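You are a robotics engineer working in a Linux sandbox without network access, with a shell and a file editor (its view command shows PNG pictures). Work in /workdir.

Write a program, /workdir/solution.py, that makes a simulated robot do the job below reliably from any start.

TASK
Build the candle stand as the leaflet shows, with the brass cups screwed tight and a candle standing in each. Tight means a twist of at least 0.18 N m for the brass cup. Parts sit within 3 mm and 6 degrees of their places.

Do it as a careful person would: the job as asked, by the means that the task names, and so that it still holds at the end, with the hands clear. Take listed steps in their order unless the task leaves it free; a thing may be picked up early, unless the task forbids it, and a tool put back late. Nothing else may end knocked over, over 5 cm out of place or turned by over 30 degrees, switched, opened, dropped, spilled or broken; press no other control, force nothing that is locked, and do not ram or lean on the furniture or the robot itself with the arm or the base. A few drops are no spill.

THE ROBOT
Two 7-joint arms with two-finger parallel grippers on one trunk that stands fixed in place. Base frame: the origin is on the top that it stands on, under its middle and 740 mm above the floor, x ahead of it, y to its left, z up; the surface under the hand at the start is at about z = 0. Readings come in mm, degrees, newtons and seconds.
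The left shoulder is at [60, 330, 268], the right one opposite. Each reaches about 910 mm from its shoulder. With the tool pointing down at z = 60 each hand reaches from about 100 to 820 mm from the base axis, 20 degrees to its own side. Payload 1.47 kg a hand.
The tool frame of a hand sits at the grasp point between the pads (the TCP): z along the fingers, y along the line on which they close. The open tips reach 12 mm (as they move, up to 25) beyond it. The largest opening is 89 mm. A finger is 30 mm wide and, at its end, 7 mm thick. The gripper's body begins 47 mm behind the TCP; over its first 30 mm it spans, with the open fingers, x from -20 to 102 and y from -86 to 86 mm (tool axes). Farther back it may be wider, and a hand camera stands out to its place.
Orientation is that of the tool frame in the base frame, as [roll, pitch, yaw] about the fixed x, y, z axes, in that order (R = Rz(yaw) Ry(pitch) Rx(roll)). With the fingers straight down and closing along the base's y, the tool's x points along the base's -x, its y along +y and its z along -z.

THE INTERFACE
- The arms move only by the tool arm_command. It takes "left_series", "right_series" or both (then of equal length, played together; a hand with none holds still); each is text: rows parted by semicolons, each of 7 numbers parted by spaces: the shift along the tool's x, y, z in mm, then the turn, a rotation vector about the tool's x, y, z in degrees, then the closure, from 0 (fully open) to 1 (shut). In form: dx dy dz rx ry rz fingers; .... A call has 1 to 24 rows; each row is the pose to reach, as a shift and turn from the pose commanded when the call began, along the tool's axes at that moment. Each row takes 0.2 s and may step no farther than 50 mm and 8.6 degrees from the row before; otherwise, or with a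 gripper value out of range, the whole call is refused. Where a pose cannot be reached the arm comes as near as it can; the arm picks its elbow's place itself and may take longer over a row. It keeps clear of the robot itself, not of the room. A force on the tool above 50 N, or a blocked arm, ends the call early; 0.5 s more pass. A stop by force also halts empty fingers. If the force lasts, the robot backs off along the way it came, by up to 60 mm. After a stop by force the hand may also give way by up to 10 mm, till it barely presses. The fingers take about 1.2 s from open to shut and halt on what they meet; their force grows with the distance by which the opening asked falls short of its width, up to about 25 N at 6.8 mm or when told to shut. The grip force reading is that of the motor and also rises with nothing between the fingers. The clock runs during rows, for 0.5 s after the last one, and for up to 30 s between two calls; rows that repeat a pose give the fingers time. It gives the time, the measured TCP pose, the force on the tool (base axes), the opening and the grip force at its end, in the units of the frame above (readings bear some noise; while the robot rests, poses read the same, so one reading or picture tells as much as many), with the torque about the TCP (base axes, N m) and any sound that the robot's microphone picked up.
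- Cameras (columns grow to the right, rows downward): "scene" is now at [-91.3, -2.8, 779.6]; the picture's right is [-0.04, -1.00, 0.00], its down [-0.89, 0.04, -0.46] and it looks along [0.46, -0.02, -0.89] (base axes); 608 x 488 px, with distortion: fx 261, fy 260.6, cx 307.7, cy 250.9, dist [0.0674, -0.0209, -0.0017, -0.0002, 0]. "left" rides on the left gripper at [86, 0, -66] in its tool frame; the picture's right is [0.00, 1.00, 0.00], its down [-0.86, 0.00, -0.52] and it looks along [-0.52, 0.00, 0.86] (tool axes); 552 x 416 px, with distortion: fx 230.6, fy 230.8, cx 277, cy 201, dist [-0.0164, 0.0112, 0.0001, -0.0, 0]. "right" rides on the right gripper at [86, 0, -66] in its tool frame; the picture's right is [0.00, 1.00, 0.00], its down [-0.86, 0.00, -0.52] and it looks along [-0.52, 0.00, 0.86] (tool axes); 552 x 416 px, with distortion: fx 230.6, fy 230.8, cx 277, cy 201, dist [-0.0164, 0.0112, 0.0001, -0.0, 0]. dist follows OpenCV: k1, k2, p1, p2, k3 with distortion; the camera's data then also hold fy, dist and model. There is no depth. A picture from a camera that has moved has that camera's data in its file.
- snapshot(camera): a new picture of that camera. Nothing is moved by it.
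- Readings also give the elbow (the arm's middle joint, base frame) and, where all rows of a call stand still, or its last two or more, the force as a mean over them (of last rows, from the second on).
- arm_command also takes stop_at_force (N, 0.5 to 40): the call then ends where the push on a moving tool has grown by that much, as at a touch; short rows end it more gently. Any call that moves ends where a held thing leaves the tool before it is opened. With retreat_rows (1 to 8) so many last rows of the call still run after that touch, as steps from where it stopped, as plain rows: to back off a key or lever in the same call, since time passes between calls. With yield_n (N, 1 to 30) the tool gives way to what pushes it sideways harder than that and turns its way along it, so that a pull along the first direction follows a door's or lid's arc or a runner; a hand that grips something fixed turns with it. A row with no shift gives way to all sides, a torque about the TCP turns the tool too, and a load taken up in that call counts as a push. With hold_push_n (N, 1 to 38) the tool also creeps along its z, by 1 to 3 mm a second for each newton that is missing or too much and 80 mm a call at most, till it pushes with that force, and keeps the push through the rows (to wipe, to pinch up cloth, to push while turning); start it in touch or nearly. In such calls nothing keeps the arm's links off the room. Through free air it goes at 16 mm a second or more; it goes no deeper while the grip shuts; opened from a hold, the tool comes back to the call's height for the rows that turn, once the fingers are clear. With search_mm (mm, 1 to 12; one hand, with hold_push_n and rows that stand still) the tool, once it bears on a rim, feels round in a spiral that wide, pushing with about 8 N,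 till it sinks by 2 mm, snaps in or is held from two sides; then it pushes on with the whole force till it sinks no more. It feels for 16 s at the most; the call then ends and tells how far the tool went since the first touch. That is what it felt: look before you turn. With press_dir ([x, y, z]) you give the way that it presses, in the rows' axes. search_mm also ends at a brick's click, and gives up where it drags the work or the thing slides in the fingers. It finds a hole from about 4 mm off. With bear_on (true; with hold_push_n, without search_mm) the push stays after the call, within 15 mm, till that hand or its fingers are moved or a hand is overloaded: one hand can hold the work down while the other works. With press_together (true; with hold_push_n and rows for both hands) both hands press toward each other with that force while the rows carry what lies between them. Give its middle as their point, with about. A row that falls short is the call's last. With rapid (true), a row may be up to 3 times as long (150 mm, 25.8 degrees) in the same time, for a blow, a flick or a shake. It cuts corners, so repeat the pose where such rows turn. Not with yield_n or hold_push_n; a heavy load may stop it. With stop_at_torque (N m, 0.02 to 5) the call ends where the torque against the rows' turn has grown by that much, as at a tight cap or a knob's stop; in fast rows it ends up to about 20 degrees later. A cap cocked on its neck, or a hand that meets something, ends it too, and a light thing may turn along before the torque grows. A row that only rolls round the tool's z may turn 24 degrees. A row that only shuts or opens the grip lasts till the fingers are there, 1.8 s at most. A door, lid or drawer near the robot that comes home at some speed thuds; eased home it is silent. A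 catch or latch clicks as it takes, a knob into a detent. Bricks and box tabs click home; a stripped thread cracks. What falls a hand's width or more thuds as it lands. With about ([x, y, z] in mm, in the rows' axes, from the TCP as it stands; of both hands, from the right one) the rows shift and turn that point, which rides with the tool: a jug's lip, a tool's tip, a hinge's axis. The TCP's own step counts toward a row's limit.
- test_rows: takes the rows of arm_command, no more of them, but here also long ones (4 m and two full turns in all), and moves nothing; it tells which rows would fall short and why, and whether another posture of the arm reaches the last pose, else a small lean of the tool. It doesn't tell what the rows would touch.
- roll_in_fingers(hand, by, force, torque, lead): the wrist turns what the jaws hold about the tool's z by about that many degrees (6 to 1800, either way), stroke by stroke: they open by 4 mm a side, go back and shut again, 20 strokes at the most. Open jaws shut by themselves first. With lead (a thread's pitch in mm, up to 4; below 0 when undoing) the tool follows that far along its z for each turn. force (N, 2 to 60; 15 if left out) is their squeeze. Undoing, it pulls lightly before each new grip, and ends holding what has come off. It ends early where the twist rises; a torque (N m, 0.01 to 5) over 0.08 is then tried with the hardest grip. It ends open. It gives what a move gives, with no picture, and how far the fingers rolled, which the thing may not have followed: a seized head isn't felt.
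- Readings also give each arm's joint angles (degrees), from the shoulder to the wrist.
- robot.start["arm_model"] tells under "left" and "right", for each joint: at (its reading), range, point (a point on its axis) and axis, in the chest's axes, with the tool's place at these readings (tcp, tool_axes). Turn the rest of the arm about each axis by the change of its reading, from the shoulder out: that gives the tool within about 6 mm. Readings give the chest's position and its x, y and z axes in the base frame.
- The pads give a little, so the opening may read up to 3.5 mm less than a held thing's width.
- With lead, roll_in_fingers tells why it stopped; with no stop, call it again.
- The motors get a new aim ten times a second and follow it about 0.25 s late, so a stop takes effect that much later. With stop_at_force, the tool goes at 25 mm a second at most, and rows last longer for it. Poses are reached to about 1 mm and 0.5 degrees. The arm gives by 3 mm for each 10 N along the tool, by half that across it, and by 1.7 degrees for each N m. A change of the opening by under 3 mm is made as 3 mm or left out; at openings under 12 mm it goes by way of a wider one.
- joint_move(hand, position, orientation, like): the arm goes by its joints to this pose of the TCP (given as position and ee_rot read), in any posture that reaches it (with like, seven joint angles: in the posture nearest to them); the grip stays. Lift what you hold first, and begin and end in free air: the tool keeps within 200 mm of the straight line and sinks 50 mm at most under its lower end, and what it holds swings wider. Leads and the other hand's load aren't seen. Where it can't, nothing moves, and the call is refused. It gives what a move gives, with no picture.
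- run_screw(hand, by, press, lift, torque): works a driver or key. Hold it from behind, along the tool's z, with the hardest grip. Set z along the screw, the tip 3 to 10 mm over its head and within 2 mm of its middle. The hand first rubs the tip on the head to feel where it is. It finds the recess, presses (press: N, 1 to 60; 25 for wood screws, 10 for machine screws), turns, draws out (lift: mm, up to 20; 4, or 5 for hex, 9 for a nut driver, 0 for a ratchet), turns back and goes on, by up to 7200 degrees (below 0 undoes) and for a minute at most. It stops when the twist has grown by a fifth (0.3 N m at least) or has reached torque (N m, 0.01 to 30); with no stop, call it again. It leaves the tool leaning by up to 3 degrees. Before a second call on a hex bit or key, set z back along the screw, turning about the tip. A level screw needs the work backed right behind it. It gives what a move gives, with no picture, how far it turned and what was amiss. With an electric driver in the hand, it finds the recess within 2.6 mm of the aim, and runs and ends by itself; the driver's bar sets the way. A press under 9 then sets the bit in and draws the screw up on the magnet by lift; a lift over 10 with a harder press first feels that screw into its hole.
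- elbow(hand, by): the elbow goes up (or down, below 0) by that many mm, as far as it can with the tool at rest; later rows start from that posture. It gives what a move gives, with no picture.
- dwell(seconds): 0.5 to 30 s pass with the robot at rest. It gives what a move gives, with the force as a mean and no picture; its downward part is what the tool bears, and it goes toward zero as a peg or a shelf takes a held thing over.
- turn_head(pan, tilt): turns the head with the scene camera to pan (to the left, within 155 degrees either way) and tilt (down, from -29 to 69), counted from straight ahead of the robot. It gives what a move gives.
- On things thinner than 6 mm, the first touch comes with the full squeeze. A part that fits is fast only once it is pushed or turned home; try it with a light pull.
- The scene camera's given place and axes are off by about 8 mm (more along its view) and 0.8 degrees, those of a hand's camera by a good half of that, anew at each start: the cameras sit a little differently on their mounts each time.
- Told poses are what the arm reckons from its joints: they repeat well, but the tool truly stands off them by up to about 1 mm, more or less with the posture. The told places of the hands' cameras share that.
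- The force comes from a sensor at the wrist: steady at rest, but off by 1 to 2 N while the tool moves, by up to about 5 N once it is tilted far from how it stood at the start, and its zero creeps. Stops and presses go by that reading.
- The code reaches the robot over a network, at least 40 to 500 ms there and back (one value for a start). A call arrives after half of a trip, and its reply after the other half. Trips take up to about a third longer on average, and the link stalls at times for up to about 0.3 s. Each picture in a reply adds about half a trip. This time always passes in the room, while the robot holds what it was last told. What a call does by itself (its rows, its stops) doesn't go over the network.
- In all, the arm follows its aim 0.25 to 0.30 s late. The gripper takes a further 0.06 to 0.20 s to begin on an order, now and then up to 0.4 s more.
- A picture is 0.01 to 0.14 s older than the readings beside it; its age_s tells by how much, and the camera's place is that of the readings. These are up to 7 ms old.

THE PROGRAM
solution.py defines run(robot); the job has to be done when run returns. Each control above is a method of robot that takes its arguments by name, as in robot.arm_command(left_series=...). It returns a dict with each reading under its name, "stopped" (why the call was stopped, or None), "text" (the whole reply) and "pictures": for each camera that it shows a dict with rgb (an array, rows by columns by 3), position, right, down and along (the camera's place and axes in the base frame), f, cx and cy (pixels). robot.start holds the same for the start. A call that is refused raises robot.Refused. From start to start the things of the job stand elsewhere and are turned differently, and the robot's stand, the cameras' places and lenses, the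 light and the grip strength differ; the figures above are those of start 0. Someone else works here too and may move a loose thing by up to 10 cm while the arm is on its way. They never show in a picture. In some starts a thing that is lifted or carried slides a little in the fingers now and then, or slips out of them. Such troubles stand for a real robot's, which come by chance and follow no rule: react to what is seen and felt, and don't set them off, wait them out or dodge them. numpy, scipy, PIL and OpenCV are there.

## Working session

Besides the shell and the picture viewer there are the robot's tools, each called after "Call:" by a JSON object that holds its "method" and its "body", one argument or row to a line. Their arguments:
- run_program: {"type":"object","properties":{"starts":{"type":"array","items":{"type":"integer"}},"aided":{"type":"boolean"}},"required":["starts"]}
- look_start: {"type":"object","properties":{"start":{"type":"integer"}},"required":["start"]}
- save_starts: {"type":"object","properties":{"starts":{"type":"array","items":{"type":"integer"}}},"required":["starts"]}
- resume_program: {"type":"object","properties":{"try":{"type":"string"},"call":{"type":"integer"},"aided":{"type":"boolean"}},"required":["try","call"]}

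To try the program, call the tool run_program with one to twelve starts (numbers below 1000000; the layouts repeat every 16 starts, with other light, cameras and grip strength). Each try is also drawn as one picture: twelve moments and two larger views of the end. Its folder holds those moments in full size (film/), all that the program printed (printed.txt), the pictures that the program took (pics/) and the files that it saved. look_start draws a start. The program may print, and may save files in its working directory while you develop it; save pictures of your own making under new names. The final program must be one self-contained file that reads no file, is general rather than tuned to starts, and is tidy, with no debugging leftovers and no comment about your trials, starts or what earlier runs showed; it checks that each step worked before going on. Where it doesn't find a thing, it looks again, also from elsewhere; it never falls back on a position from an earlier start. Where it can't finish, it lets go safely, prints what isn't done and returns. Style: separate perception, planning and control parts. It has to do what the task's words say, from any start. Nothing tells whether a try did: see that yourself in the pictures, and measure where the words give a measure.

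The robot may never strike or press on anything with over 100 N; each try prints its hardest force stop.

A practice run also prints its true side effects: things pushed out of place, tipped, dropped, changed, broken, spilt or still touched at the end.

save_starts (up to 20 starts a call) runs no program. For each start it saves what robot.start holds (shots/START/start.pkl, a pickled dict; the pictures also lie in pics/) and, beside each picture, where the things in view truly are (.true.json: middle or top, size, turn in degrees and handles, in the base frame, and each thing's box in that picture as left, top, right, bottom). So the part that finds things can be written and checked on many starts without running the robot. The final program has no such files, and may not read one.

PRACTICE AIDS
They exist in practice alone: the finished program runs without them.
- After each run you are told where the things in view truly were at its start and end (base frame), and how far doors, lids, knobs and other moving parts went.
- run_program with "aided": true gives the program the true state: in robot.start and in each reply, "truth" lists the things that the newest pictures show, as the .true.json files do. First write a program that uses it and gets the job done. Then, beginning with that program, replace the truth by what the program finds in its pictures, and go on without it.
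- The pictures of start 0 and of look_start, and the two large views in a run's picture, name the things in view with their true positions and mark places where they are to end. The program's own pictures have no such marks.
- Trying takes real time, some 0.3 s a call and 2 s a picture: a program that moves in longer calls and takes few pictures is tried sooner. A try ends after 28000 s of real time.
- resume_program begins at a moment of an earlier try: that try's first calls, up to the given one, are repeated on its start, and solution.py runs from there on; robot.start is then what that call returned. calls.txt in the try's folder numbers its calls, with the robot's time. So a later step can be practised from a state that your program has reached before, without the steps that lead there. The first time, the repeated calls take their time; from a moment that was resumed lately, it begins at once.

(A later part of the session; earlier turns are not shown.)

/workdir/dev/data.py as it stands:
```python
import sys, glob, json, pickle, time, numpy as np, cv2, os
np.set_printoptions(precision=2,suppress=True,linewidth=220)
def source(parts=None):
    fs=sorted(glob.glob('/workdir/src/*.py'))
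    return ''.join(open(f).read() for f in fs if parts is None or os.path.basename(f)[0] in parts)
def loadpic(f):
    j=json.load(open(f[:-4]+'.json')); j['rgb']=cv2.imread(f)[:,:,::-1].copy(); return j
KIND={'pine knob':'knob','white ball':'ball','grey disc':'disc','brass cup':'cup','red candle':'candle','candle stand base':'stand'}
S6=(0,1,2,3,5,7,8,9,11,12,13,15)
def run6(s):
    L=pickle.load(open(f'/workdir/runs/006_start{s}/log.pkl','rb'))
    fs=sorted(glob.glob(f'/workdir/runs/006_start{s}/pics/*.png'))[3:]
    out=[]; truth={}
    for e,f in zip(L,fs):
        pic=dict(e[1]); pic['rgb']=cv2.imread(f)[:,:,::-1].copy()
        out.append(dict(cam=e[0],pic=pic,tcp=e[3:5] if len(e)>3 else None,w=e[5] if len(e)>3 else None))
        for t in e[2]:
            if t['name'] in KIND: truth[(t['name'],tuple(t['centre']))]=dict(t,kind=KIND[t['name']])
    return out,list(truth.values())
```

```bash
cd /workdir; sed -n 300,570p src/g_job.py
```

```text
        """The pose in which the hand holds its part in line with a seat, at this depth."""
        home = self.world.seat_pose(seat)
        return aligned(self.hands[self.load.side].aim, self.load.grip, home.apply(Z * (seat.entry - depth)), home.axis)

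    def sight(self, seat, views):
        """Measures the part in the hand and its rod in one more picture; the way down was planned for its grip."""
        planned = self.load.grip
        views.append(self.look_at_load())
        self.check_stand(views[-2:], seat.rod)
        if angle_between(self.load.grip.axis, planned.axis) > 10 or not can_seat(seat.kind, self.load.grip):
            raise Setback(f'the {seat.kind} has turned in the fingers')

    def is_on(self, seat):
        """Whether a picture shows that the part in the hand went onto its rod or into its cup, and not past it."""
        load, grip = self.load, self.load.grip
        self.check_stand([self.look_at_load()], seat.rod)
        off = self.world.seat_pose(seat).local(self.hands[load.side].pose.apply(load.grip.p))[:2]
        log('off', off)  #DEV
        load.grip = grip if seat.kind == 'candle' else load.grip
        return np.linalg.norm(off) < 8

    def engage(self, seat):
        """Gets the part started on its rod or in its cup, feeling for the way in if it catches.

        The camera is least sure along its own heading, so the later attempts aim a little to either side of that.
        """
        load, hand, views = self.load, self.hands[self.load.side], []
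        self.sight(seat, views)
        for aside in (0, 0, 2.5, -2.5):
            hand.move(self.tool_at(seat, -LOOK_GAP))
            self.sight(seat, views)
            load.grip = load.grip.shifted(np.cross(Y, load.grip.axis) * aside)
            if not hand.glide(self.tool_at(seat, -3), step=5, stop_at_force=3):
                hand.glide(self.tool_at(seat, seat.started + 2), step=1, stop_at_force=3)
            for radius, rows in ((1.2, 12), (2.3, 14)):
                if self.depth_on(seat) < seat.started:
                    log('caught at %.1f' % self.depth_on(seat))  #DEV
                    hand.stir(-self.world.stand.axis, radius, rows)
            depth = self.depth_on(seat)
            log('engage %.1f' % depth)  #DEV
            if depth >= seat.started and self.is_on(seat) and (seat.kind == 'cup' or self.lower(seat)):
                return
            self.check_load()
            if depth < seat.started and not -1.5 < depth < 2.5:
                load.grip = touched(load.grip, self.world.stand.axis @ hand.pose.R, depth)
            hand.move(hand.aim.shifted(self.world.stand.axis * (self.depth_on(seat) + 6)), step=6)
            views = []
        self.set_down()
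        raise Setback(f'the {seat} did not go on')

    def lower(self, seat):
        """Slides the part down as far as the hand can go with it; tells whether it is far enough on to be let go."""
        load, hand, down = self.load, self.hands[self.load.side], -self.world.stand.axis
        goal, bead = seat.entry - release_height(seat, load.grip, load.width), seat.kind in BEADS
        for force in (4, 4, 7, 7):
            stopped = hand.glide(hand.aim.shifted(down * (goal - self.depth_on(seat))), step=4 if bead else 2,
                                 stop_at_force=force, yield_n=2)
            rest = goal - self.depth_on(seat)
            log('lower: rest %.1f of %.1f' % (rest, goal), bool(stopped))  #DEV
            if rest < 10:
                return True
            if stopped:
                hand.stir(down, 0.7, 6)
        return self.depth_on(seat) > 20

    def regrip(self, seat):
        """Takes hold of the part that is on its rod but not yet home."""
        world, hold = self.world, HOLDS[seat.kind][0]
        grip = pad_grips(hold, 0.0)[0][1].inverse()
        plans = [(dive.cost, side, dive) for side, arm in self.arms.items()
                 for dive in plan_seating(arm, world, seat, grip, hold.width,
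                                          obstacles_of(world, self.resting_arm(other_side(side), 0), but_rod=seat.rod),
                                          self.hands[side].posture)[:3]]
        for _, side, dive in sorted(plans, key=lambda plan: plan[0]):
            self.rest(other_side(side))
            if self.go_to_first(side, [dive]):
                break
        else:
            raise Setback(f'no hand can get at the {seat}')
        hand = self.hands[side]
        hand.open_to(hold.width + 18)
        self.look_at_rod(side, seat)
        if world.rider is None:
            raise Setback(f'there is no {seat}')
        home = world.seat_pose(seat)
        height = max(world.rider + 2, release_height(seat, grip, hold.width))
        hand.move(aligned(hand.aim, grip, home.apply(Z * (seat.entry + LOOK_GAP)), home.axis))
        hand.move(aligned(hand.aim, grip, home.apply(Z * height), home.axis), step=5, stop_at_force=6)
        hand.shut()
        if abs(hand.opening - hold.width + 1) > 4:
            raise Setback(f'the fingers did not close properly on the {seat}')
        self.hold(Load(side, seat.kind, grip.shifted(Z * (height - world.rider)), hand.opening))
        world.rider = None

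    def screw(self, side, seat):
        """Runs the cup in the hand down its thread, stroke by stroke, and tightens it."""
        hand, wide = self.hands[side], HOLDS['cup'][0].width + 9
        back, forth = plan_stroke(self.arms[side], hand.posture, self.obstacles(side, but_rod=seat.rod), wide)
        if back + forth < 60:
            raise Setback('there is no room to turn the cup')
        level, at, snug = hand.aim.p - hand.aim.axis * 1.5, 0.0, False
        hand.run([np.r_[Z * 1.0, 0, 0, 0]])
        for _ in range(int(2500 / (back + forth)) + 2):
            if forth - at > 5:
                angle, snug = hand.roll(forth - at, THREAD_PITCH * (forth - at) / 360, stop_at_torque=0.1)
                at += angle
            log('stroke at %.0f' % at, 'z %.1f' % hand.pose.p[2], hand.reading('ft_force'), hand.reading('torque'), hand.opening, hand.posture.round(), snug and snug[:70])  #DEV
            hand.open_to(wide)
            start = float(np.clip(at, -back, forth - 60)) if snug else -back
            hand.roll(start - at, (level - hand.aim.p) @ hand.aim.axis)
            at, zero = start, hand.twist()
            hand.shut()
            if snug:
                angle, twist = self.tighten(hand, zero)
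                at += angle
                if twist >= TIGHT:
                    print(f'The {seat} was tightened with {twist:.2f} N m.')
                    return
        raise Setback('the cup does not come tight')

    @staticmethod
    def tighten(hand, zero):
        """Turns a snug cup on in small steps, pressing the stand down; returns the angle and the greatest twist."""
        angle, most, spare = hand.roll(2, 4.0)[0], 0.0, 4
        while True:
            most = max(most, hand.twist() - zero)
            spare -= most >= TIGHT
            log('tighten %.0f %.3f' % (angle, hand.twist() - zero), hand.reading('ft_force'), 'lag %.1f' % turn_vector(hand.pose.R.T @ hand.aim.R)[2])  #DEV
            if most >= FIRM or spare == 0 or angle > 42:
                return angle, most
            angle += hand.roll(3 if most < 0.2 else 2, 0.15)[0]

    def mount(self, seat):
        """Puts a part in its place on the stand and checks that it is there."""
        world = self.world
        if not self.load and world.rider is None:
            self.level_stand()
        if world.rider is not None and abs(world.rider) < seat.tolerance and seat.kind != 'cup':
            return world.seat_next()
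        if world.rider is None:
            self.carry_to(seat)
            self.engage(seat)
        else:
            self.regrip(seat)
            if seat.kind != 'cup':
                self.lower(seat)
        load, side, hand = self.load, self.load.side, self.hands[self.load.side]
        self.hold(None)
        world.rider = 0.0
        if seat.kind == 'cup':
            self.screw(side, seat)
        hand.open_to(load.width + 14)
        axis = world.stand.axis
        top = world.seat_pose(seat).apply(Z * (seat.entry + SHAPES[seat.kind].height / 2))
        hand.move(hand.aim.shifted(axis * max(0.0, (top - hand.aim.p) @ axis + 35)))
        self.look_at_rod(side, seat)
        if world.rider is None or abs(world.rider) >= seat.tolerance:
            raise Setback(f'the {seat} is not in its place')
        log('SEATED', seat, '%.1f' % world.rider)  #DEV
        self.rise(side)
        world.seat_next()

    def level_stand(self):
        """If the stand hangs over the board's edge, lifts it by its middle rod and sets it flat on the board."""
        world = self.world
        if stands_firmly(world) or any(seat.rod == 1 and seat.head > 60 for seat in world.seated):
            return
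        sides = sorted(self.hands, key=lambda side: np.linalg.norm(world.stand.p - ARM_FEET[side]))
        for place, side in itertools.product(level_places(world), sides):
            hand = self.hands[side]
            dives = plan_stand_move(self.arms[side], world, place, self.obstacles(side, but_stand=True), hand.posture)
            if dives:
                self.rest(other_side(side))
            if dives and self.go_to_first(side, dives[:1]):
                break
        else:
            return
        log('LEVEL', world.stand.p, place.p, side)  #DEV
        grip = world.stand.inverse() @ dives[0].goal
        hand.open_to(36)
        self.check_stand([self.look(side)], 1)
        hand.move(world.stand @ grip.shifted(Z * APPROACH))
        hand.move(world.stand @ grip, step=5, stop_at_force=6)
        hand.shut()
        held = Pose([*world.stand.p[:2], place.p[2] + 16], swing(world.stand.axis, Z) @ world.stand.R)
        try:
            if not 4 < hand.opening < 10:
                raise Setback('the fingers did not close on the middle rod', survey=True)
            hand.move(held @ grip, step=4)
            hand.move((place @ grip).shifted(Z * 16), step=8)
        finally:
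            hand.glide(hand.aim.shifted(Z * -24), step=2.5, stop_at_force=9)
            world.stand = Pose([*(hand.pose @ grip.inverse()).p[:2], place.p[2]], place.R)
            hand.open_to(36)
        hand.move(hand.aim.shifted(Z * 110))
        self.check_stand([self.look(side)], 1)

    # ---- The whole

    def recover(self, setback):
        """Raises the hand and brings the picture of the table up to date."""
        world, side = self.world, self.last_side
        hand = self.hands[side]
        if self.load and hand.opening < 0.55 * self.load.width:
            self.hold(None)
        if not self.load and hand.closure == 1:
            hand.open_to(max(hand.opening + 14, 50))
        self.rise(side)
        if world.stand and world.missing() and not setback.survey:
            view = self.look(side)
            if not self.load:
                world.rider = world.height_on_rod([view], world.next_seat)
            world.notice(view)
        if setback.survey or world.stand is None or world.missing():
            self.survey()

    def persist(self, step, *arguments, patience=16):
        """Runs a step until it works; tells whether it did. Looking all over the table uses patience up faster."""
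        setback = None
        while patience > 0:
            try:
                if setback:
                    self.recover(setback)
                step(*arguments)
                return True
            except Setback as trouble:
                log('SETBACK', trouble)  #DEV
                setback = trouble
            patience -= 3 if setback.survey else 1
        print(f'Giving up: {setback}.')
        return False

    def build(self):
        if self.persist(self.survey, patience=8):
            while self.world.next_seat and self.persist(self.mount, self.world.next_seat):
                pass

    def let_go(self):
        """Puts down what is still held, on the spot if need be, and takes the hands clear."""
        if self.load:
            side, hand = self.load.side, self.hands[self.load.side]
            try:
                self.set_down()
            except Setback:
                hand.glide(hand.aim.shifted(Z * (BOARD_TOP - hand.aim.p[2])), step=5, stop_at_force=4)
                self.hold(None)
        for side in sorted(self.hands, key=lambda side: side != self.last_side):
            hand = self.hands[side]
            try:
                if hand.closure == 1:
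                    hand.open_to(hand.opening + 14)
                self.rise(side)
                self.rest(side)
            except Setback as trouble:
                print(f'Not done: clearing the hands, as {trouble}.')

    def report(self):
        undone = [f'Not done: the {seat}.' for seat in self.world.seats if seat not in self.world.seated]
        print('\n'.join(undone) or 'The candle stand is built.')


def run(robot):
    job = Job(robot)
    log_begin(job)  #DEV
    job.build()
    job.let_go()
    job.report()
    log_end(job)  #DEV
```

```bash
cd /workdir; cat src/a_common.py; cat src/d_world.py
```

```text
"""Builds the candle stand: beads threaded on three rods, brass cups screwed on, candles set in.

Perception fits models of the kit to the pictures of the hand cameras. Planning chooses grasps and free ways for
the arms. Control makes the moves. The job runs them part by part in the leaflet's order, checks each step, and
looks again when one did not work.

Lengths are in mm and angles in degrees, in the robot's base frame unless said otherwise.
"""
import copy
import itertools
from dataclasses import dataclass, field, replace

import cv2
import numpy as np
from scipy.optimize import least_squares
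from scipy.sparse.csgraph import dijkstra
from scipy.spatial.distance import cdist
from scipy.spatial.transform import Rotation

# ======================================================================================
# Geometry
# ======================================================================================

X, Y, Z = np.eye(3)


def unit(v):
    return v / max(np.linalg.norm(v), 1e-9)


def turn(vector):
    """Rotation matrix of a rotation vector."""
    return cv2.Rodrigues(np.radians(np.asarray(vector, float)))[0]


def turn_vector(matrix):
    return Rotation.from_matrix(matrix).as_rotvec(degrees=True)


def angle_between(a, b):
    return float(np.degrees(np.arccos(np.clip(unit(a) @ unit(b), -1, 1))))


def swing(a, b):
    """The shortest rotation that takes direction a to direction b."""
    normal = np.cross(a, b)
    if np.linalg.norm(normal) < 1e-6:
        normal = np.cross(a, X if abs(a[0]) < 0.9 else Y)
    return turn(unit(normal) * angle_between(a, b))


def nearest_rotation(matrix):
    u, _, vt = np.linalg.svd(np.asarray(matrix, float))
    return u @ vt


class Pose:
    """A frame: its origin p and its axes, the columns of R."""

    def __init__(self, p=(0, 0, 0), R=np.eye(3)):
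        self.p = np.array(p, float)
        self.R = R

    def __matmul__(self, other):
        return Pose(self.apply(other.p), self.R @ other.R)

    def apply(self, points):
        return np.asarray(points, float) @ self.R.T + self.p

    def local(self, points):
        return (np.asarray(points, float) - self.p) @ self.R

    def inverse(self):
        return Pose(-self.p @ self.R, self.R.T)

    def shifted(self, by):
        return Pose(self.p + by, self.R)

    def nudged(self, step):
        """Shifted by step[:3] and turned about its own origin by step[3:]."""
        return Pose(self.p + step[:3], turn(step[3:]) @ self.R)

    @property
    def axis(self):
        return self.R[:, 2]

    @property
    def tilt(self):
        return angle_between(self.axis, Z)


def lathe(*profile):
    """Points on a turned body with this (radius, height) profile."""
    a = np.linspace(0, 2 * np.pi, 40, endpoint=False)
    return np.vstack([np.c_[r * np.cos(a), r * np.sin(a), np.full(len(a), z)] for r, z in profile])


def block(xs, ys, zs):
    return np.array(list(itertools.product(xs, ys, zs)), float)


# ======================================================================================
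# The kit
# ======================================================================================

@dataclass
class Shape:
    """A body made of convex pieces; a part lies about its middle, with its bore along z."""
    paint: str
    pieces: list            # point clouds
    height: float = 0.0
    radius: float = 0.0
    bore: tuple = None      # radius and height of the dark opening on top
    two_way: bool = False   # either end may be up

    def __post_init__(self):
        self.cloud = np.vstack(self.pieces)

    def moved(self, by):
        return Shape(self.paint, [piece + by for piece in self.pieces])


SHAPES = {
    'knob': Shape('pine', [lathe((11, -17), (17.3, -13.5), (18.2, -8.5), (16.5, -3.5), (10, 1)),
                           lathe((10, 1), (8.7, 6.5)), lathe((8.7, 6.5), (11.7, 12.5), (11.6, 15.3), (8.5, 17))],
                  34, 18, (4.6, 15.6)),
    'ball': Shape('grey', [lathe((7, -18), (15.2, -13), (18.9, -6.5), (20, 0), (18.9, 6.5), (15.2, 13), (7, 18))],
                  36, 20, (4.55, 17.1), True),
    'disc': Shape('grey', [lathe((17, -10), (23.2, -5.2), (24, 0), (23.2, 5.2), (17, 10))], 20, 24, (4.55, 9.1), True),
    'cup': Shape('brass', [lathe((8.7, -18), (8.7, -8)), lathe((12, -8), (19.8, -4.7), (19.8, -3.7)),
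                           lathe((13.4, -5), (13.4, 15), (14.5, 16.6))], 36, 20, (12.25, 16.6)),
    'candle': Shape('red', [lathe((10, -55), (10.5, -54), (10.5, 38), (8.1, 50), (2.3, 55.5))], 110, 10.5),
}
BEADS = ('knob', 'ball', 'disc')
BOARD_TOP = 9.0
RACK_HALF, RACK_TOP, RACK_DEPTH = np.array([89.0, 23.0]), 29.0, 16.0
CUP_DEPTH = 20.0
THREAD_PITCH = 1.25

# The stand's frame lies in the middle of the base's top face, with x along the row of rods.
BASE_HALF, BASE_HEIGHT = np.array([150.0, 42.5]), 28.0
ROD_SPOTS = (-100.0, 0.0, 100.0)
ROD_LENGTHS = (79.0, 119.0, 79.0)
BASE = Shape('dark', [np.vstack([block((-147.5, 147.5), (-40, 40), (0, -28)),
                                 block((-150, 150), (-40, 40), (-2.5, -25.5)),
                                 block((-147.5, 147.5), (-42.5, 42.5), (-2.5, -25.5))])])


def rod_feet(stand):
    return stand.apply(np.outer(ROD_SPOTS, X))


@dataclass(frozen=True)
class Seat:
    """A part's place on the stand: its rod, and how high its lower end stands over the base."""
    kind: str
    rod: int
    foot: float

    @property
    def head(self):
        return self.foot + SHAPES[self.kind].height

    @property
    def middle(self):
        return np.array([ROD_SPOTS[self.rod], 0.0, (self.foot + self.head) / 2])

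    @property
    def entry(self):
        """How far above this place the part first meets its rod, or a candle its cup."""
        return CUP_DEPTH if self.kind == 'candle' else ROD_LENGTHS[self.rod] - self.foot

    @property
    def started(self):
        """How far the part must sink from there before it is sure not to stand on an edge."""
        return 9.0 if self.kind == 'candle' else 3.5

    @property
    def tolerance(self):
        """How near to this place's height a picture must show the part; a candle cannot stick half way."""
        return 7.0 if self.kind == 'candle' else 4.0

    def __str__(self):
        return f"{self.kind} on the {'middle' if self.rod == 1 else 'outer'} rod"


def leaflet_seats():
    """The places of all parts, in the leaflet's order; within a step the outer rods come first."""
    steps = [('knob', 0), ('knob', 2), ('knob', 1), ('ball', 0), ('ball', 2), ('disc', 1), ('ball', 1), ('disc', 1),
             ('cup', 0), ('cup', 2), ('cup', 1), ('candle', 0), ('candle', 2), ('candle', 1)]
    seats, tops = [], [0.0, 0.0, 0.0]
    for kind, rod in steps:
        seats.append(Seat(kind, rod, tops[rod] - CUP_DEPTH * (kind == 'candle')))
        tops[rod] = seats[-1].head
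    return seats


def in_front(clouds, view, subject):
    """Those of some upright things that stand nearer to a camera than a subject's place; all if there is none."""
    def away(point):
        return np.linalg.norm((point - view.camera.p)[:2])

    return [cloud for cloud in clouds if subject is None or away(cloud.mean(0)) < away(subject)]


@dataclass
class Shot:
    """A picture from a hand's camera, with that hand's pose and opening, and clouds that cover what it holds."""
    picture: dict
    tool: Pose
    opening: float
    load: list = field(default_factory=list)


class Camera:
    """A hand's camera: how it sits off its told place, and how it shows colours."""

    def __init__(self):
        self.mount, self.tint, self.slack = np.zeros(6), None, 6.0

    def develop(self, shot, subject=None):
        """A view that is blind to the robot, or only to what of it stands in front of a subject's place."""
        view = View(shot.picture, self.mount)
        hand = [shot.tool.apply(cloud) for cloud in hand_clouds(shot.opening, self.slack)]
        view = view.without(hand + shot.load + in_front(ROBOT_CLOUDS, view, subject))
        if self.tint is not None:
            classify(view, self.tint)
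        return view

    def balance(self, shots):
        self.tint = board_tint([self.develop(shot) for shot in shots])

    def calibrate(self, shots, board):
        """Finds the mount with which upright parts, seen from several sides, keep their places."""
        views = [self.develop(shot) for shot in shots]

        def level(xy):
            return board.inside(xy) > -250 and abs(board.inside(xy)) > 25

        marks = distinct([s for view in views for s in find_parts([view], board, level, SMALL_KINDS, examine_upright)
                          if s.quality > 0.7])
        guess = np.array([board.resting(SHAPES[mark.kind], mark.pose.p).p for mark in marks])
        places = guess
        for reach in (12, 0):
            sights = [(view, k, pixel) for view in views for k, mark in enumerate(marks)
                      for pixel in centre_pixel(view, SHAPES[mark.kind], Pose(places[k]), reach)]
            if len(sights) < len(marks) + 4:
                return False
            self.mount, places = adjust_mount(sights, guess)
            for view in views:
                view.remount(self.mount)
        self.slack = 1.5
        return True


SMALL_KINDS = BEADS + ('cup',)


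def centre_pixel(view, shape, pose, reach):
    """Where a view shows the middle of an upright part near this pose: one pixel, or none."""
    whole = view.camera.local(pose.p)[2] > 50 and view.shows(view.project(pose.apply(shape.cloud))).all()
    if not whole or view.ray(view.project(pose.p))[2] > -0.55:
        return []
    pose, support = fit([(view, shape)], centred(view, shape, pose, reach)[0] if reach else pose, leeway(10, 0, 0))
    return [view.project(pose.p)] if support > 0.6 else []


def adjust_mount(sights, guess):
    """The mount and the places that best explain some sights, each a view, a place's index and a pixel."""
    def misses(values):
        mount, places = Pose().nudged(values[:6]), values[6:].reshape(-1, 3)
        pixels = [(view.project(places[k], view.told @ mount) - pixel) / 0.3 for view, k, pixel in sights]
        return np.concatenate(pixels + [values[:3] / 5, values[3:6], ((places - guess) / (50, 50, 0.3)).ravel()])

    rough = least_squares(misses, np.r_[np.zeros(6), guess.ravel()], loss='soft_l1')
    values = least_squares(misses, rough.x, loss='cauchy', f_scale=1.5).x
    return values[:6], values[6:].reshape(-1, 3)


def clouds_of(kind, pose):
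    return [pose.apply(piece) for piece in SHAPES[kind].pieces]


class World:
    """What is known of the table: the room, the stand with what is seated on it, and the loose parts."""

    def __init__(self):
        self.board = self.room = self.stand = self.rack = None
        self.seats = leaflet_seats()
        self.seated = []
        self.rider = None       # how far above its seat the next part is, if it is on its rod but not done with
        self.in_hand = False    # whether the next part is being carried
        self.loose = []
        self.doubtful = []      # places where a close look did not find what a far one had shown

    @property
    def next_seat(self):
        return next((seat for seat in self.seats if seat not in self.seated), None)

    @property
    def ground(self):
        return replace(self.board, stand=self.stand)

    def needed(self, kind):
        """How many parts of a kind must still lie loose."""
        under_way = self.next_seat if self.in_hand or self.rider is not None else None
        return sum(seat.kind == kind for seat in self.seats if seat not in self.seated and seat != under_way)

    def seat_next(self):
        self.seated.append(self.next_seat)
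        self.rider = None

    def seat_pose(self, seat):
        return self.stand @ Pose(seat.middle)

    def on_stand(self, stand):
        """The seats whose parts are on the stand, each with that part's pose."""
        found = [(seat, stand @ Pose(seat.middle)) for seat in self.seated]
        if self.rider is not None:
            found.append((self.next_seat, stand @ Pose(self.next_seat.middle + Z * self.rider)))
        return found

    def seated_clouds(self, stand):
        return [cloud for seat, pose in self.on_stand(stand) for cloud in clouds_of(seat.kind, pose)]

    def rod_targets(self, views, rod):
        """What shows best of a rod, in the stand's frame: its bare end and its topmost part, but for a loose candle."""
        stack = [(seat.kind, pose.p) for seat, pose in self.on_stand(Pose())
                 if seat.rod == rod and seat.kind != 'candle']
        shapes = [SHAPES[kind].moved(middle) for kind, middle in stack[-1:]]
        foot = 3 + max((shape.cloud[:, 2].max() for shape in shapes), default=0)
        shapes += [rod_shape(rod, foot)] if foot < ROD_LENGTHS[rod] - 12 else []
        candles = [cloud for seat, pose in self.on_stand(self.stand or Pose()) if seat.kind == 'candle'
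                   for cloud in clouds_of(seat.kind, pose)]
        return [(view, shape) for view in (view.without(candles) for view in views) for shape in shapes]

    def stand_targets(self, views, pose):
        covered = self.seated_clouds(pose)
        return ([base_target(view.without(covered), pose) for view in views] +
                [target for rod in range(3) for target in self.rod_targets(views, rod)])

    def find_stand(self, views):
        """Looks for the stand anywhere; tells whether it was found."""
        starts = [pose for pose in (rough_base(views), self.stand) if pose]
        fits = [fit(self.stand_targets(views, pose), pose, leeway(20, 5, 5, 8), reaches=(6, 5, 4, 3, 3, 2, 2, 1.5, 1.5))
                for pose in starts]
        pose, support = max(fits, key=lambda f: f[1], default=(None, 0.0))
        log('find_stand', [round(f[1], 2) for f in fits], pose and pose.p, pose and round(pose.tilt, 1))  #DEV
        if support < 0.5:
            return False
        if pose.R[:, 0] @ (self.stand.R[:, 0] if self.stand else Y) < 0:
            pose = pose @ Pose(R=turn(Z * 180))
        if pose.tilt < 1.2:
            ground = BOARD_TOP if pose.p[2] - BASE_HEIGHT > BOARD_TOP / 2 - 1 else 0.0
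            pose = Pose([*pose.p[:2], ground + BASE_HEIGHT], swing(pose.axis, Z) @ pose.R)
        self.stand = pose
        return True

    def track_stand(self, views, rod):
        """Refits the stand near where it was, best at this rod; tells whether the views bear that out."""
        pose, support = fit(self.stand_targets(views, self.stand), self.stand, leeway(3, 0, 0, 1.5),
                            reaches=(6, 4, 3, 2, 1.5, 1.5))
        there, rod_support = fit(self.rod_targets(views, rod), pose, leeway(0.3, 0, 0), reaches=(2, 1.5, 1.5))
        log('track', pose.p - self.stand.p, there.p - pose.p, 'sup %.2f %.2f' % (support, rod_support), 'rod', there.apply(X * ROD_SPOTS[rod]))  #DEV
        if support > 0.5:
            self.stand = there if rod_support > 0.4 else pose
        return support > 0.35

    def height_on_rod(self, views, seat):
        """How far above this seat the views show a part on its rod, or None if they show none."""
        shape, home = SHAPES[seat.kind], self.seat_pose(seat)
        others = [cloud for other, pose in self.on_stand(self.stand) if other.rod != seat.rod
                  for cloud in clouds_of(other.kind, pose)]
        views = [view.unshaded().without(in_front(others, view, home.p)) for view in views]
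        views = [view for view in views if view.shows(view.project(home.apply(shape.cloud))).mean() > 0.4]
        targets = [(view, shape) for view in sorted(views, key=lambda view: -view.scale(home.p))[:3]]
        slide = np.c_[leeway(0.6 if seat.kind == 'candle' else 0.15, 0, 0), np.r_[home.axis * 3, 0, 0, 0]]
        best, height = 0.5, None
        for start in np.arange(0, seat.entry, 4.0) if targets else ():
            pose, quality = rated_fit(targets, home.shifted(home.axis * start), slide)
            if start == 0: log('rod-check', seat, 'q %.2f h %.1f' % (quality, (pose.p - home.p) @ home.axis))  #DEV
            if quality > best:
                best, height = quality, float((pose.p - home.p) @ home.axis)
            if best > 0.7:
                break
        log('  best q %.2f' % best, height)  #DEV
        return height if height is None or height > -1.5 * seat.tolerance else None

    def open_ground(self, xy):
        """Whether a loose part can lie at this place."""
        room, (x, y) = self.room, xy[:2]
        on_leaflet = x > room.leaflet[0] and room.leaflet[1] < y < room.leaflet[2]
        on_rod = np.linalg.norm(rod_feet(self.stand)[:, :2] - (x, y), axis=1).min() < 24
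        return -90 < x < room.far and room.right < y < room.left and not on_leaflet and not on_rod

    def clear_of_stand(self, view, subject=None):
        """A view that is blind to the stacks on the stand, or only to those in front of a subject's place."""
        return view.without(in_front(self.seated_clouds(self.stand), view, subject))

    def find_loose(self, views):
        """Lists the loose parts anew, from views of the whole table."""
        views = [self.clear_of_stand(view) for view in views]
        standing = [s for s in standing_candles(views, self.ground, self.rack) if self.open_ground(s.pose.p)]
        if len(standing) > 1 and (self.rack is None or len(standing) == 3 == self.needed('candle')):
            self.rack = rectangle(np.float32([s.pose.p[:2] for s in standing]), RACK_TOP)[0]
        views = [view.without([c for s in standing for c in clouds_of('candle', s.pose)]) for view in views]
        found = standing + lying_candles(views, self.ground)
        found += find_parts(views, self.ground, self.open_ground, SMALL_KINDS)
        for s in found:
            s.quality -= 0.15 * self.doubts(s)
        self.loose = []
        for kind in SHAPES:
            ranked = distinct([s for s in found if s.kind == kind and self.open_ground(s.pose.p)])
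            self.loose += [s for k, s in enumerate(ranked) if k < self.needed(kind) or s.quality > 0.72]

    def forget(self, part):
        self.doubtful.append(part.pose.p)
        self.loose = [s for s in self.loose if s is not part]

    def doubts(self, part):
        return sum(np.linalg.norm(part.pose.p - place) < 8 for place in self.doubtful)

    def missing(self):
        return [kind for kind in SHAPES if sum(s.kind == kind for s in self.loose) < self.needed(kind)]

    def refit(self, view, part, reach):
        """Fits a loose part to a close view; tells whether it lies within reach of where it was thought to."""
        def edges(sighting):
            return fit([(view.unshaded(), SHAPES[part.kind])], sighting.pose, leeway(0.1, 0, 0), reaches=(1.5,))[1]

        view = self.clear_of_stand(view, part.pose.p)
        if part.kind == 'candle' and part.pose.tilt < 30:
            seen = examine_candle([view], part.pose)
        else:
            lean = 8 if part.pose.tilt > 0 or part.kind == 'ball' else 0
            seen = appraise([view], part.kind, part.pose, leeway(5, 0.15, lean))
        if part.kind != 'candle' and seen.quality < (0.9 if part.pose.tilt > 0 else 0.6):
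            afresh = examine([view], part.kind, seen.pose.p, self.ground)
            seen = afresh if afresh.quality > seen.quality + 0.07 and edges(afresh) > edges(seen) else seen
        log('refit', part.kind, seen.pose.p, seen.pose.p - part.pose.p, 'tilt %.0f/%.0f e %.2f q %.2f' % (part.pose.tilt, seen.pose.tilt, edges(seen), seen.quality))  #DEV
        unclear = max(seen.quality, edges(seen)) < 0.47 - 0.07 * self.doubts(part)
        if unclear or np.linalg.norm(seen.pose.p - part.pose.p) > reach:
            return False
        axis = Z if part.pose.tilt == 0 and seen.pose.tilt < 7 else seen.pose.axis
        axis = -axis if SHAPES[part.kind].two_way and axis @ part.pose.axis < 0 else axis
        part.pose = Pose(seen.pose.p, swing(part.pose.axis, axis) @ part.pose.R)
        return True

    def notice(self, view):
        """Adds the parts that a view shows where none was known."""
        def unknown(xy):
            near = np.linalg.norm(xy - view.camera.p[:2]) < 1.3 * view.camera.p[2]
            return near and self.open_ground(xy) and all(np.linalg.norm(xy - s.pose.p[:2]) > 14 for s in self.loose)

        tall = [c for s in self.loose if s.kind == 'candle' for c in clouds_of(s.kind, s.pose)]
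        for seen in find_parts([self.clear_of_stand(view).without(tall)], self.ground, unknown, SMALL_KINDS):
            whole = view.shows(view.project(seen.pose.apply(SHAPES[seen.kind].cloud))).mean() > 0.8
            if seen.quality > 0.65 and whole and unknown(seen.pose.p[:2]):
                log('noticed', seen.kind, seen.pose.p, 'tilt %.0f q %.2f' % (seen.pose.tilt, seen.quality))  #DEV
                self.loose = [s for s in self.loose if np.linalg.norm(s.pose.p - seen.pose.p) > 28] + [seen]
```

```bash
cd /workdir; grep -rh "fall short" runs/*/*/printed.txt 2>/dev/null | head -5; ls runs | tail -8; ls runs/$(ls runs | tail -1); cat dev/y3.py; echo ------; cat dev/z1.py; echo -----; cat dev/p1.py; echo ----; cat dev/rp.py; echo ----; cat dev/r.py; nproc
```

```text
026_start212
026_start213
026_start214
026_start217
026_start218
026_start219
026_start220
028_start217
calls.txt
film
film.png
log.txt
pics
printed.txt
shots.pkl
solution.py
import sys,glob,pickle,numpy as np
sys.path.insert(0,'/workdir')
from solution import *
np.set_printoptions(precision=0,suppress=True,linewidth=200)
for f in sorted(glob.glob('/workdir/shots/*/start.pkl'),key=lambda f:int(f.split('/')[-2])):
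    s=pickle.load(open(f,'rb'))
    print(f.split('/')[-2],*['%s p%s q%s e%s'%(k[0],np.array(s[k+'_position']),np.array(s[k+'_joint angles']),np.array(s[k+'_elbow'])) for k in ('left','right')])
s=pickle.load(open('/workdir/shots/218/start.pkl','rb'))
print(s['left_ee_rot'],s['arm_model']['left']['range'])
class R: start=s
job=Job(R); arm=job.arms['left']; q=job.hands['left'].posture; ob=job.obstacles('left')
goal=job.rest_posture('left',0); print(goal)
qs=np.linspace(q,goal,21); p,Rr,_,_=arm.frames(qs)
print(np.c_[p,arm.gap(qs,ob,88.7),ob.hand_gap(p,Rr,88.7),ob.ball_gap(arm.balls(qs)),arm.balls(qs)[:,2,:3]])
------
from rp import *
def w217():
    job=job_of(217); w=job.world
    bp,bR,half,room,sp,sR,loose=pickle.load(open('/workdir/dev/w217.pkl','rb'))
    w.board=Board(Pose(bp,bR),half); w.room=Room(*room); w.stand=Pose(sp,sR); w.loose=[Sighting(k,Pose(p,R),0.9) for k,p,R in loose]; w.seated=w.seats[:2]
    return job,w
if __name__=='__main__':
  job,w=w217()
  part=[p for p in w.loose if p.kind=='knob'][0]
  for side in ('left','right'):
    arm=job.arms[side]; ob=obstacles_of(w,job.resting_arm(other_side(side),0),but_part=part)
    G=grasps(part,w.ground); print(side,len(G),part.pose.p)
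    p,R=np.array([g.tool.p for g in G]),np.array([g.tool.R for g in G]); near=p+np.array([way_to('knob',g.tool) for g in G])
    hover=np.c_[near[:,:2],np.maximum(near[:,2]+20,ob.top+25+45)]
    q,valid=arm.reach(hover,R); qs=[q]; vs=[valid]; hg=[ob.hand_gap(hover,R,54)]; ag=[ob.ball_gap(arm.balls(q))]
    for place in [hover+(near-hover)*k for k in (0.34,0.67,1)]+[near+(p-near)*k for k in (0.4,0.7,1)]:
        q,v=arm.follow(q,place,R); qs.append(q); vs.append(v); hg.append(ob.hand_gap(place,R,54)); ag.append(ob.ball_gap(arm.balls(q)))
    vs,hg,ag=np.array(vs),np.array(hg),np.array(ag)
    order=np.argsort(-np.minimum(hg.min(0),ag.min(0)))[:16]
    for k in order:
        g=G[k]; print('lean %.0f head %.0f cost %.1f'%(angle_between(g.tool.axis,-Z),np.degrees(np.arctan2(*(-g.tool.R[1::-1,0]))),g.cost),vs[:,k]*1,'hand',hg[:,k].round(),'arm',ag[:,k].round(),qs[-1][k].round())
-----
import sys; sys.path.insert(0,'/workdir/dev')
from data import *
from truth import things
def log(*a): pass
exec(source('abcde'))
BOARDS={7:(337,76,-90)}
EXTRA={9:[('ball',(165,-419,18),0)]}
def true_world(s):
    T=things(s); w=World(); st=pickle.load(open(f'/workdir/shots/{s}/start.pkl','rb'))
    b=[t for t in T if 'work board' in t['name']]; bx,by,yaw=BOARDS.get(s) or (*b[0]['centre'][:2],b[0]['yaw'])
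    w.board=Board(Pose([bx,by,9],turn(Z*yaw)),np.array([450,175.]))
    ry=-24 if s==9 else by; rx=337 if s==9 else bx
    w.room=Room(rx+396,ry-615,ry+560,(rx+192,ry-210,ry+212))
    for t in T:
        k=KIND.get(t['name']); c=np.array(t['centre'],float)
        if k=='stand':
            R=turn(Z*t['yaw']); R=turn(Y*-t['tilt'])@R
            w.stand=Pose(c-R[:,2]*45.5,R)
            if not t['tilt']: w.stand.p[2]=37
        elif k:
            R=turn(Y*-t['tilt']) if k!='ball' else turn(Z*40)@turn(Y*t['tilt'])
            w.loose.append(Sighting(k,Pose(c,R),0.9))
    for k,c,tl in EXTRA.get(s,[]): w.loose.append(Sighting(k,Pose(c),0.9))
    w.rack=rectangle(np.float32([x.pose.p[:2] for x in w.loose if x.kind=='candle']),RACK_TOP)[0]
    return w,{h:Arm(h,st) for h in ('left','right')},st
if __name__=='__main__':
  for s in map(int,sys.argv[1:]):
    w,arms,st=true_world(s); t0=time.time()
    restq={(h,k):arms[h].posture(hand_pose(h,*RESTS[k])) for h in arms for k in range(len(RESTS))}
    idle=lambda h,k: arms[other_side(h)].balls(restq[other_side(h),k][None],True)[0]
    msg=''
    if not stands_firmly(w):
        pl=level_places(w); msg=f'move {w.stand.p.round()} -> '
        if pl:
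            mv=[plan_stand_move(arms[h],w,pl[0],obstacles_of(w,idle(h,0),but_stand=True),restq[h,0]) for h in arms]
            msg+=f'{pl[0].p.round()} turn {turn_vector(pl[0].R@w.stand.R.T)[2]:.0f} {[m and round(m[0].cost+m[1].cost,1) for m in mv]} {time.time()-t0:.1f}s'; w.stand=pl[0]
    print('==',s,msg); out=[]
    for seat in w.seats:
        t0=time.time()
        for k in range(len(RESTS)):
            P=[plan_fetch(arms[h],w,p,seat,idle(h,k),k,restq[h,0],[],2.0) for h in arms for p in w.loose if p.kind==seat.kind]
            P=[p for p in P if p]
            if P: break
        if not P: print('  NO PLAN',seat,[p.pose.p for p in w.loose if p.kind==seat.kind]); w.seated.append(seat); continue
        f=min(P,key=lambda f:f.cost); ob=obstacles_of(w,idle(f.side,k))
        r=route(arms[f.side],restq[f.side,0],f.dive.posture,ob,60)
        D=plan_seating(arms[f.side],w,seat,f.grasp.grip,f.grasp.width,obstacles_of(w,idle(f.side,k),f.part,seat.rod),f.dive.posture)
        r2=D and route(arms[f.side],f.dive.posture,D[0].posture,obstacles_of(w,idle(f.side,k),f.part),f.grasp.width,part_balls(seat.kind,f.grasp.grip))
        lean=angle_between(f.grasp.tool.axis,-Z)
        if f.cost>5 or not r or not r2 or len(r)+len(r2)>2 or k: print(f'  {seat.kind}{seat.rod} {f.part.pose.p.round().astype(int)} T{f.part.pose.tilt:.0f} {f.side[0]} rest{k} cost {f.cost:.1f} lean {lean:.0f} pitch {pitch_of(f.grasp.grip):.0f} grip {f.grasp.grip.p.round(1)} {"rough"*f.grasp.rough} q {f.dive.posture.round().astype(int)} legs {r and len(r)} {r2 and len(r2)} {time.time()-t0:.1f}s')
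        w.loose.remove(f.part); w.seated.append(seat)
----
# offline replay from an unaided try's pictures, with the sources in src/
import sys; sys.path.insert(0,'/workdir/dev')
from data import *
def log(*a): pass
exec(source())
np.set_printoptions(precision=1,suppress=True,linewidth=220)
def shot(run,n,opening=88.7):
    f=glob.glob('/workdir/runs/%s/pics/%03d_*.png'%(run,n))[0]; j=loadpic(f)
    p,r,d,a=[np.array(j[k],float) for k in ('position','right','down','along')]
    x=-0.856*d-0.517*a; z=-0.517*d+0.856*a
    return f.split('_')[-1][:-4],Shot(j,Pose(p-86*x+66*z,nearest_rotation(np.c_[x,r,z])),opening)
def job_of(start):
    class R: pass
    R.start=pickle.load(open('/workdir/shots/%d/start.pkl'%start,'rb')); return Job(R)
def survey(job,run,ns):
    shots={'left':[],'right':[]}; w=job.world
    for n in ns:
        s,h=shot(run,n); shots[s].append(h)
    if w.room is None: job.learn_room(shots)
    views=[job.cameras[s].develop(h) for s in shots for h in shots[s]]
    w.find_stand(views); w.find_loose(views)
    print('stand',w.stand.p,'missing',w.missing(),*['%s%s T%.0f q%.2f'%(s.kind,s.pose.p.round(),s.pose.tilt,s.quality) for s in w.loose])
    return views
----
# replay helpers
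import sys; sys.path.insert(0,'/workdir/dev')
from data import *
def log(*a):
    if VERB: print(*a)
VERB=True
exec(source('abcde'))
def load_run(r):
    D=pickle.load(open(f'/workdir/runs/{r}/shots.pkl','rb')); D['run']=r
    D['cam']={}
    for s,(m,t) in D['cams'].items():
        c=Camera(); c.mount,c.tint,c.slack=m,t,1.5; D['cam'][s]=c
    fs=sorted(glob.glob(f'/workdir/runs/{r}/pics/*.png'),key=lambda f:int(f.split('/')[-1].split('_')[0]))
    fs=[f for f in fs if not f.split('/')[-1].startswith('000')]
    for s,f in zip(D['shots'],fs): s['file']=f
    D['by']={s['n']:s for s in D['shots']}
    return D
def shot_of(D,s):
    pic=dict(s['pic']); pic['rgb']=cv2.imread(s['file'])[:,:,::-1].copy()
    return Shot(pic,Pose(*s['tool']),s['w'])
def view_of(D,s):
    if isinstance(s,int): s=D['by'][s]
    return D['cam'][s['side']].develop(shot_of(D,s))
def world_of(D,s):
    if isinstance(s,int): s=D['by'][s]
    w=World(); w.board=Board(Pose(*D['board'][:2]),D['board'][2]); w.room=Room(*D['room']); w.rack=D['rack'] and Pose(*D['rack'])
    w.stand=s['stand'] and Pose(*s['stand']); w.seated=[w.seats[k] for k in s['seated']]
    w.loose=[Sighting(k,Pose(p,R),0.9) for k,p,R in s['loose']]
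    return w
def zoom(v,items,at,half=None,S=400,txt='',gain=1.4):
    c=v.project(at); half=half or 34*v.scale(at); s=S/2/half
    M=np.array([[-s,0,S/2+s*c[0]],[0,-s,S/2+s*c[1]]])
    src=np.clip(v.rgb[:,:,::-1]*gain,0,255).astype(np.uint8); src[v.blind>0,0]=np.minimum(src[v.blind>0,0],200)+50
    im=cv2.warpAffine(src,M,(S,S),flags=cv2.INTER_CUBIC)
    for k,(sh,pose) in enumerate(items):
        P,N,B=contour(v,sh,pose)
        for p in v.project(P): cv2.circle(im,tuple((M@np.r_[p,1]).round().astype(int)),1,[(255,0,255),(0,255,0),(0,255,255)][k%3],-1)
    cv2.putText(im,txt,(3,12),0,0.42,(0,255,255))
    return im
def grid(ims,cols,out='/workdir/dev/v.png'):
    ims=list(ims)
    while len(ims)%cols: ims.append(np.zeros_like(ims[0]))
    cv2.imwrite(out,np.vstack([np.hstack(ims[k:k+cols]) for k in range(0,len(ims),cols)]))
def held_truth(s):
    tool=Pose(*s['tool']); c=[t for t in s['truth'] if KIND.get(t[0])==s['load'][0] and np.linalg.norm(tool.p-t[1])<70]
    return c and (tool.local(c[0][1]),c[0][3])
2
```

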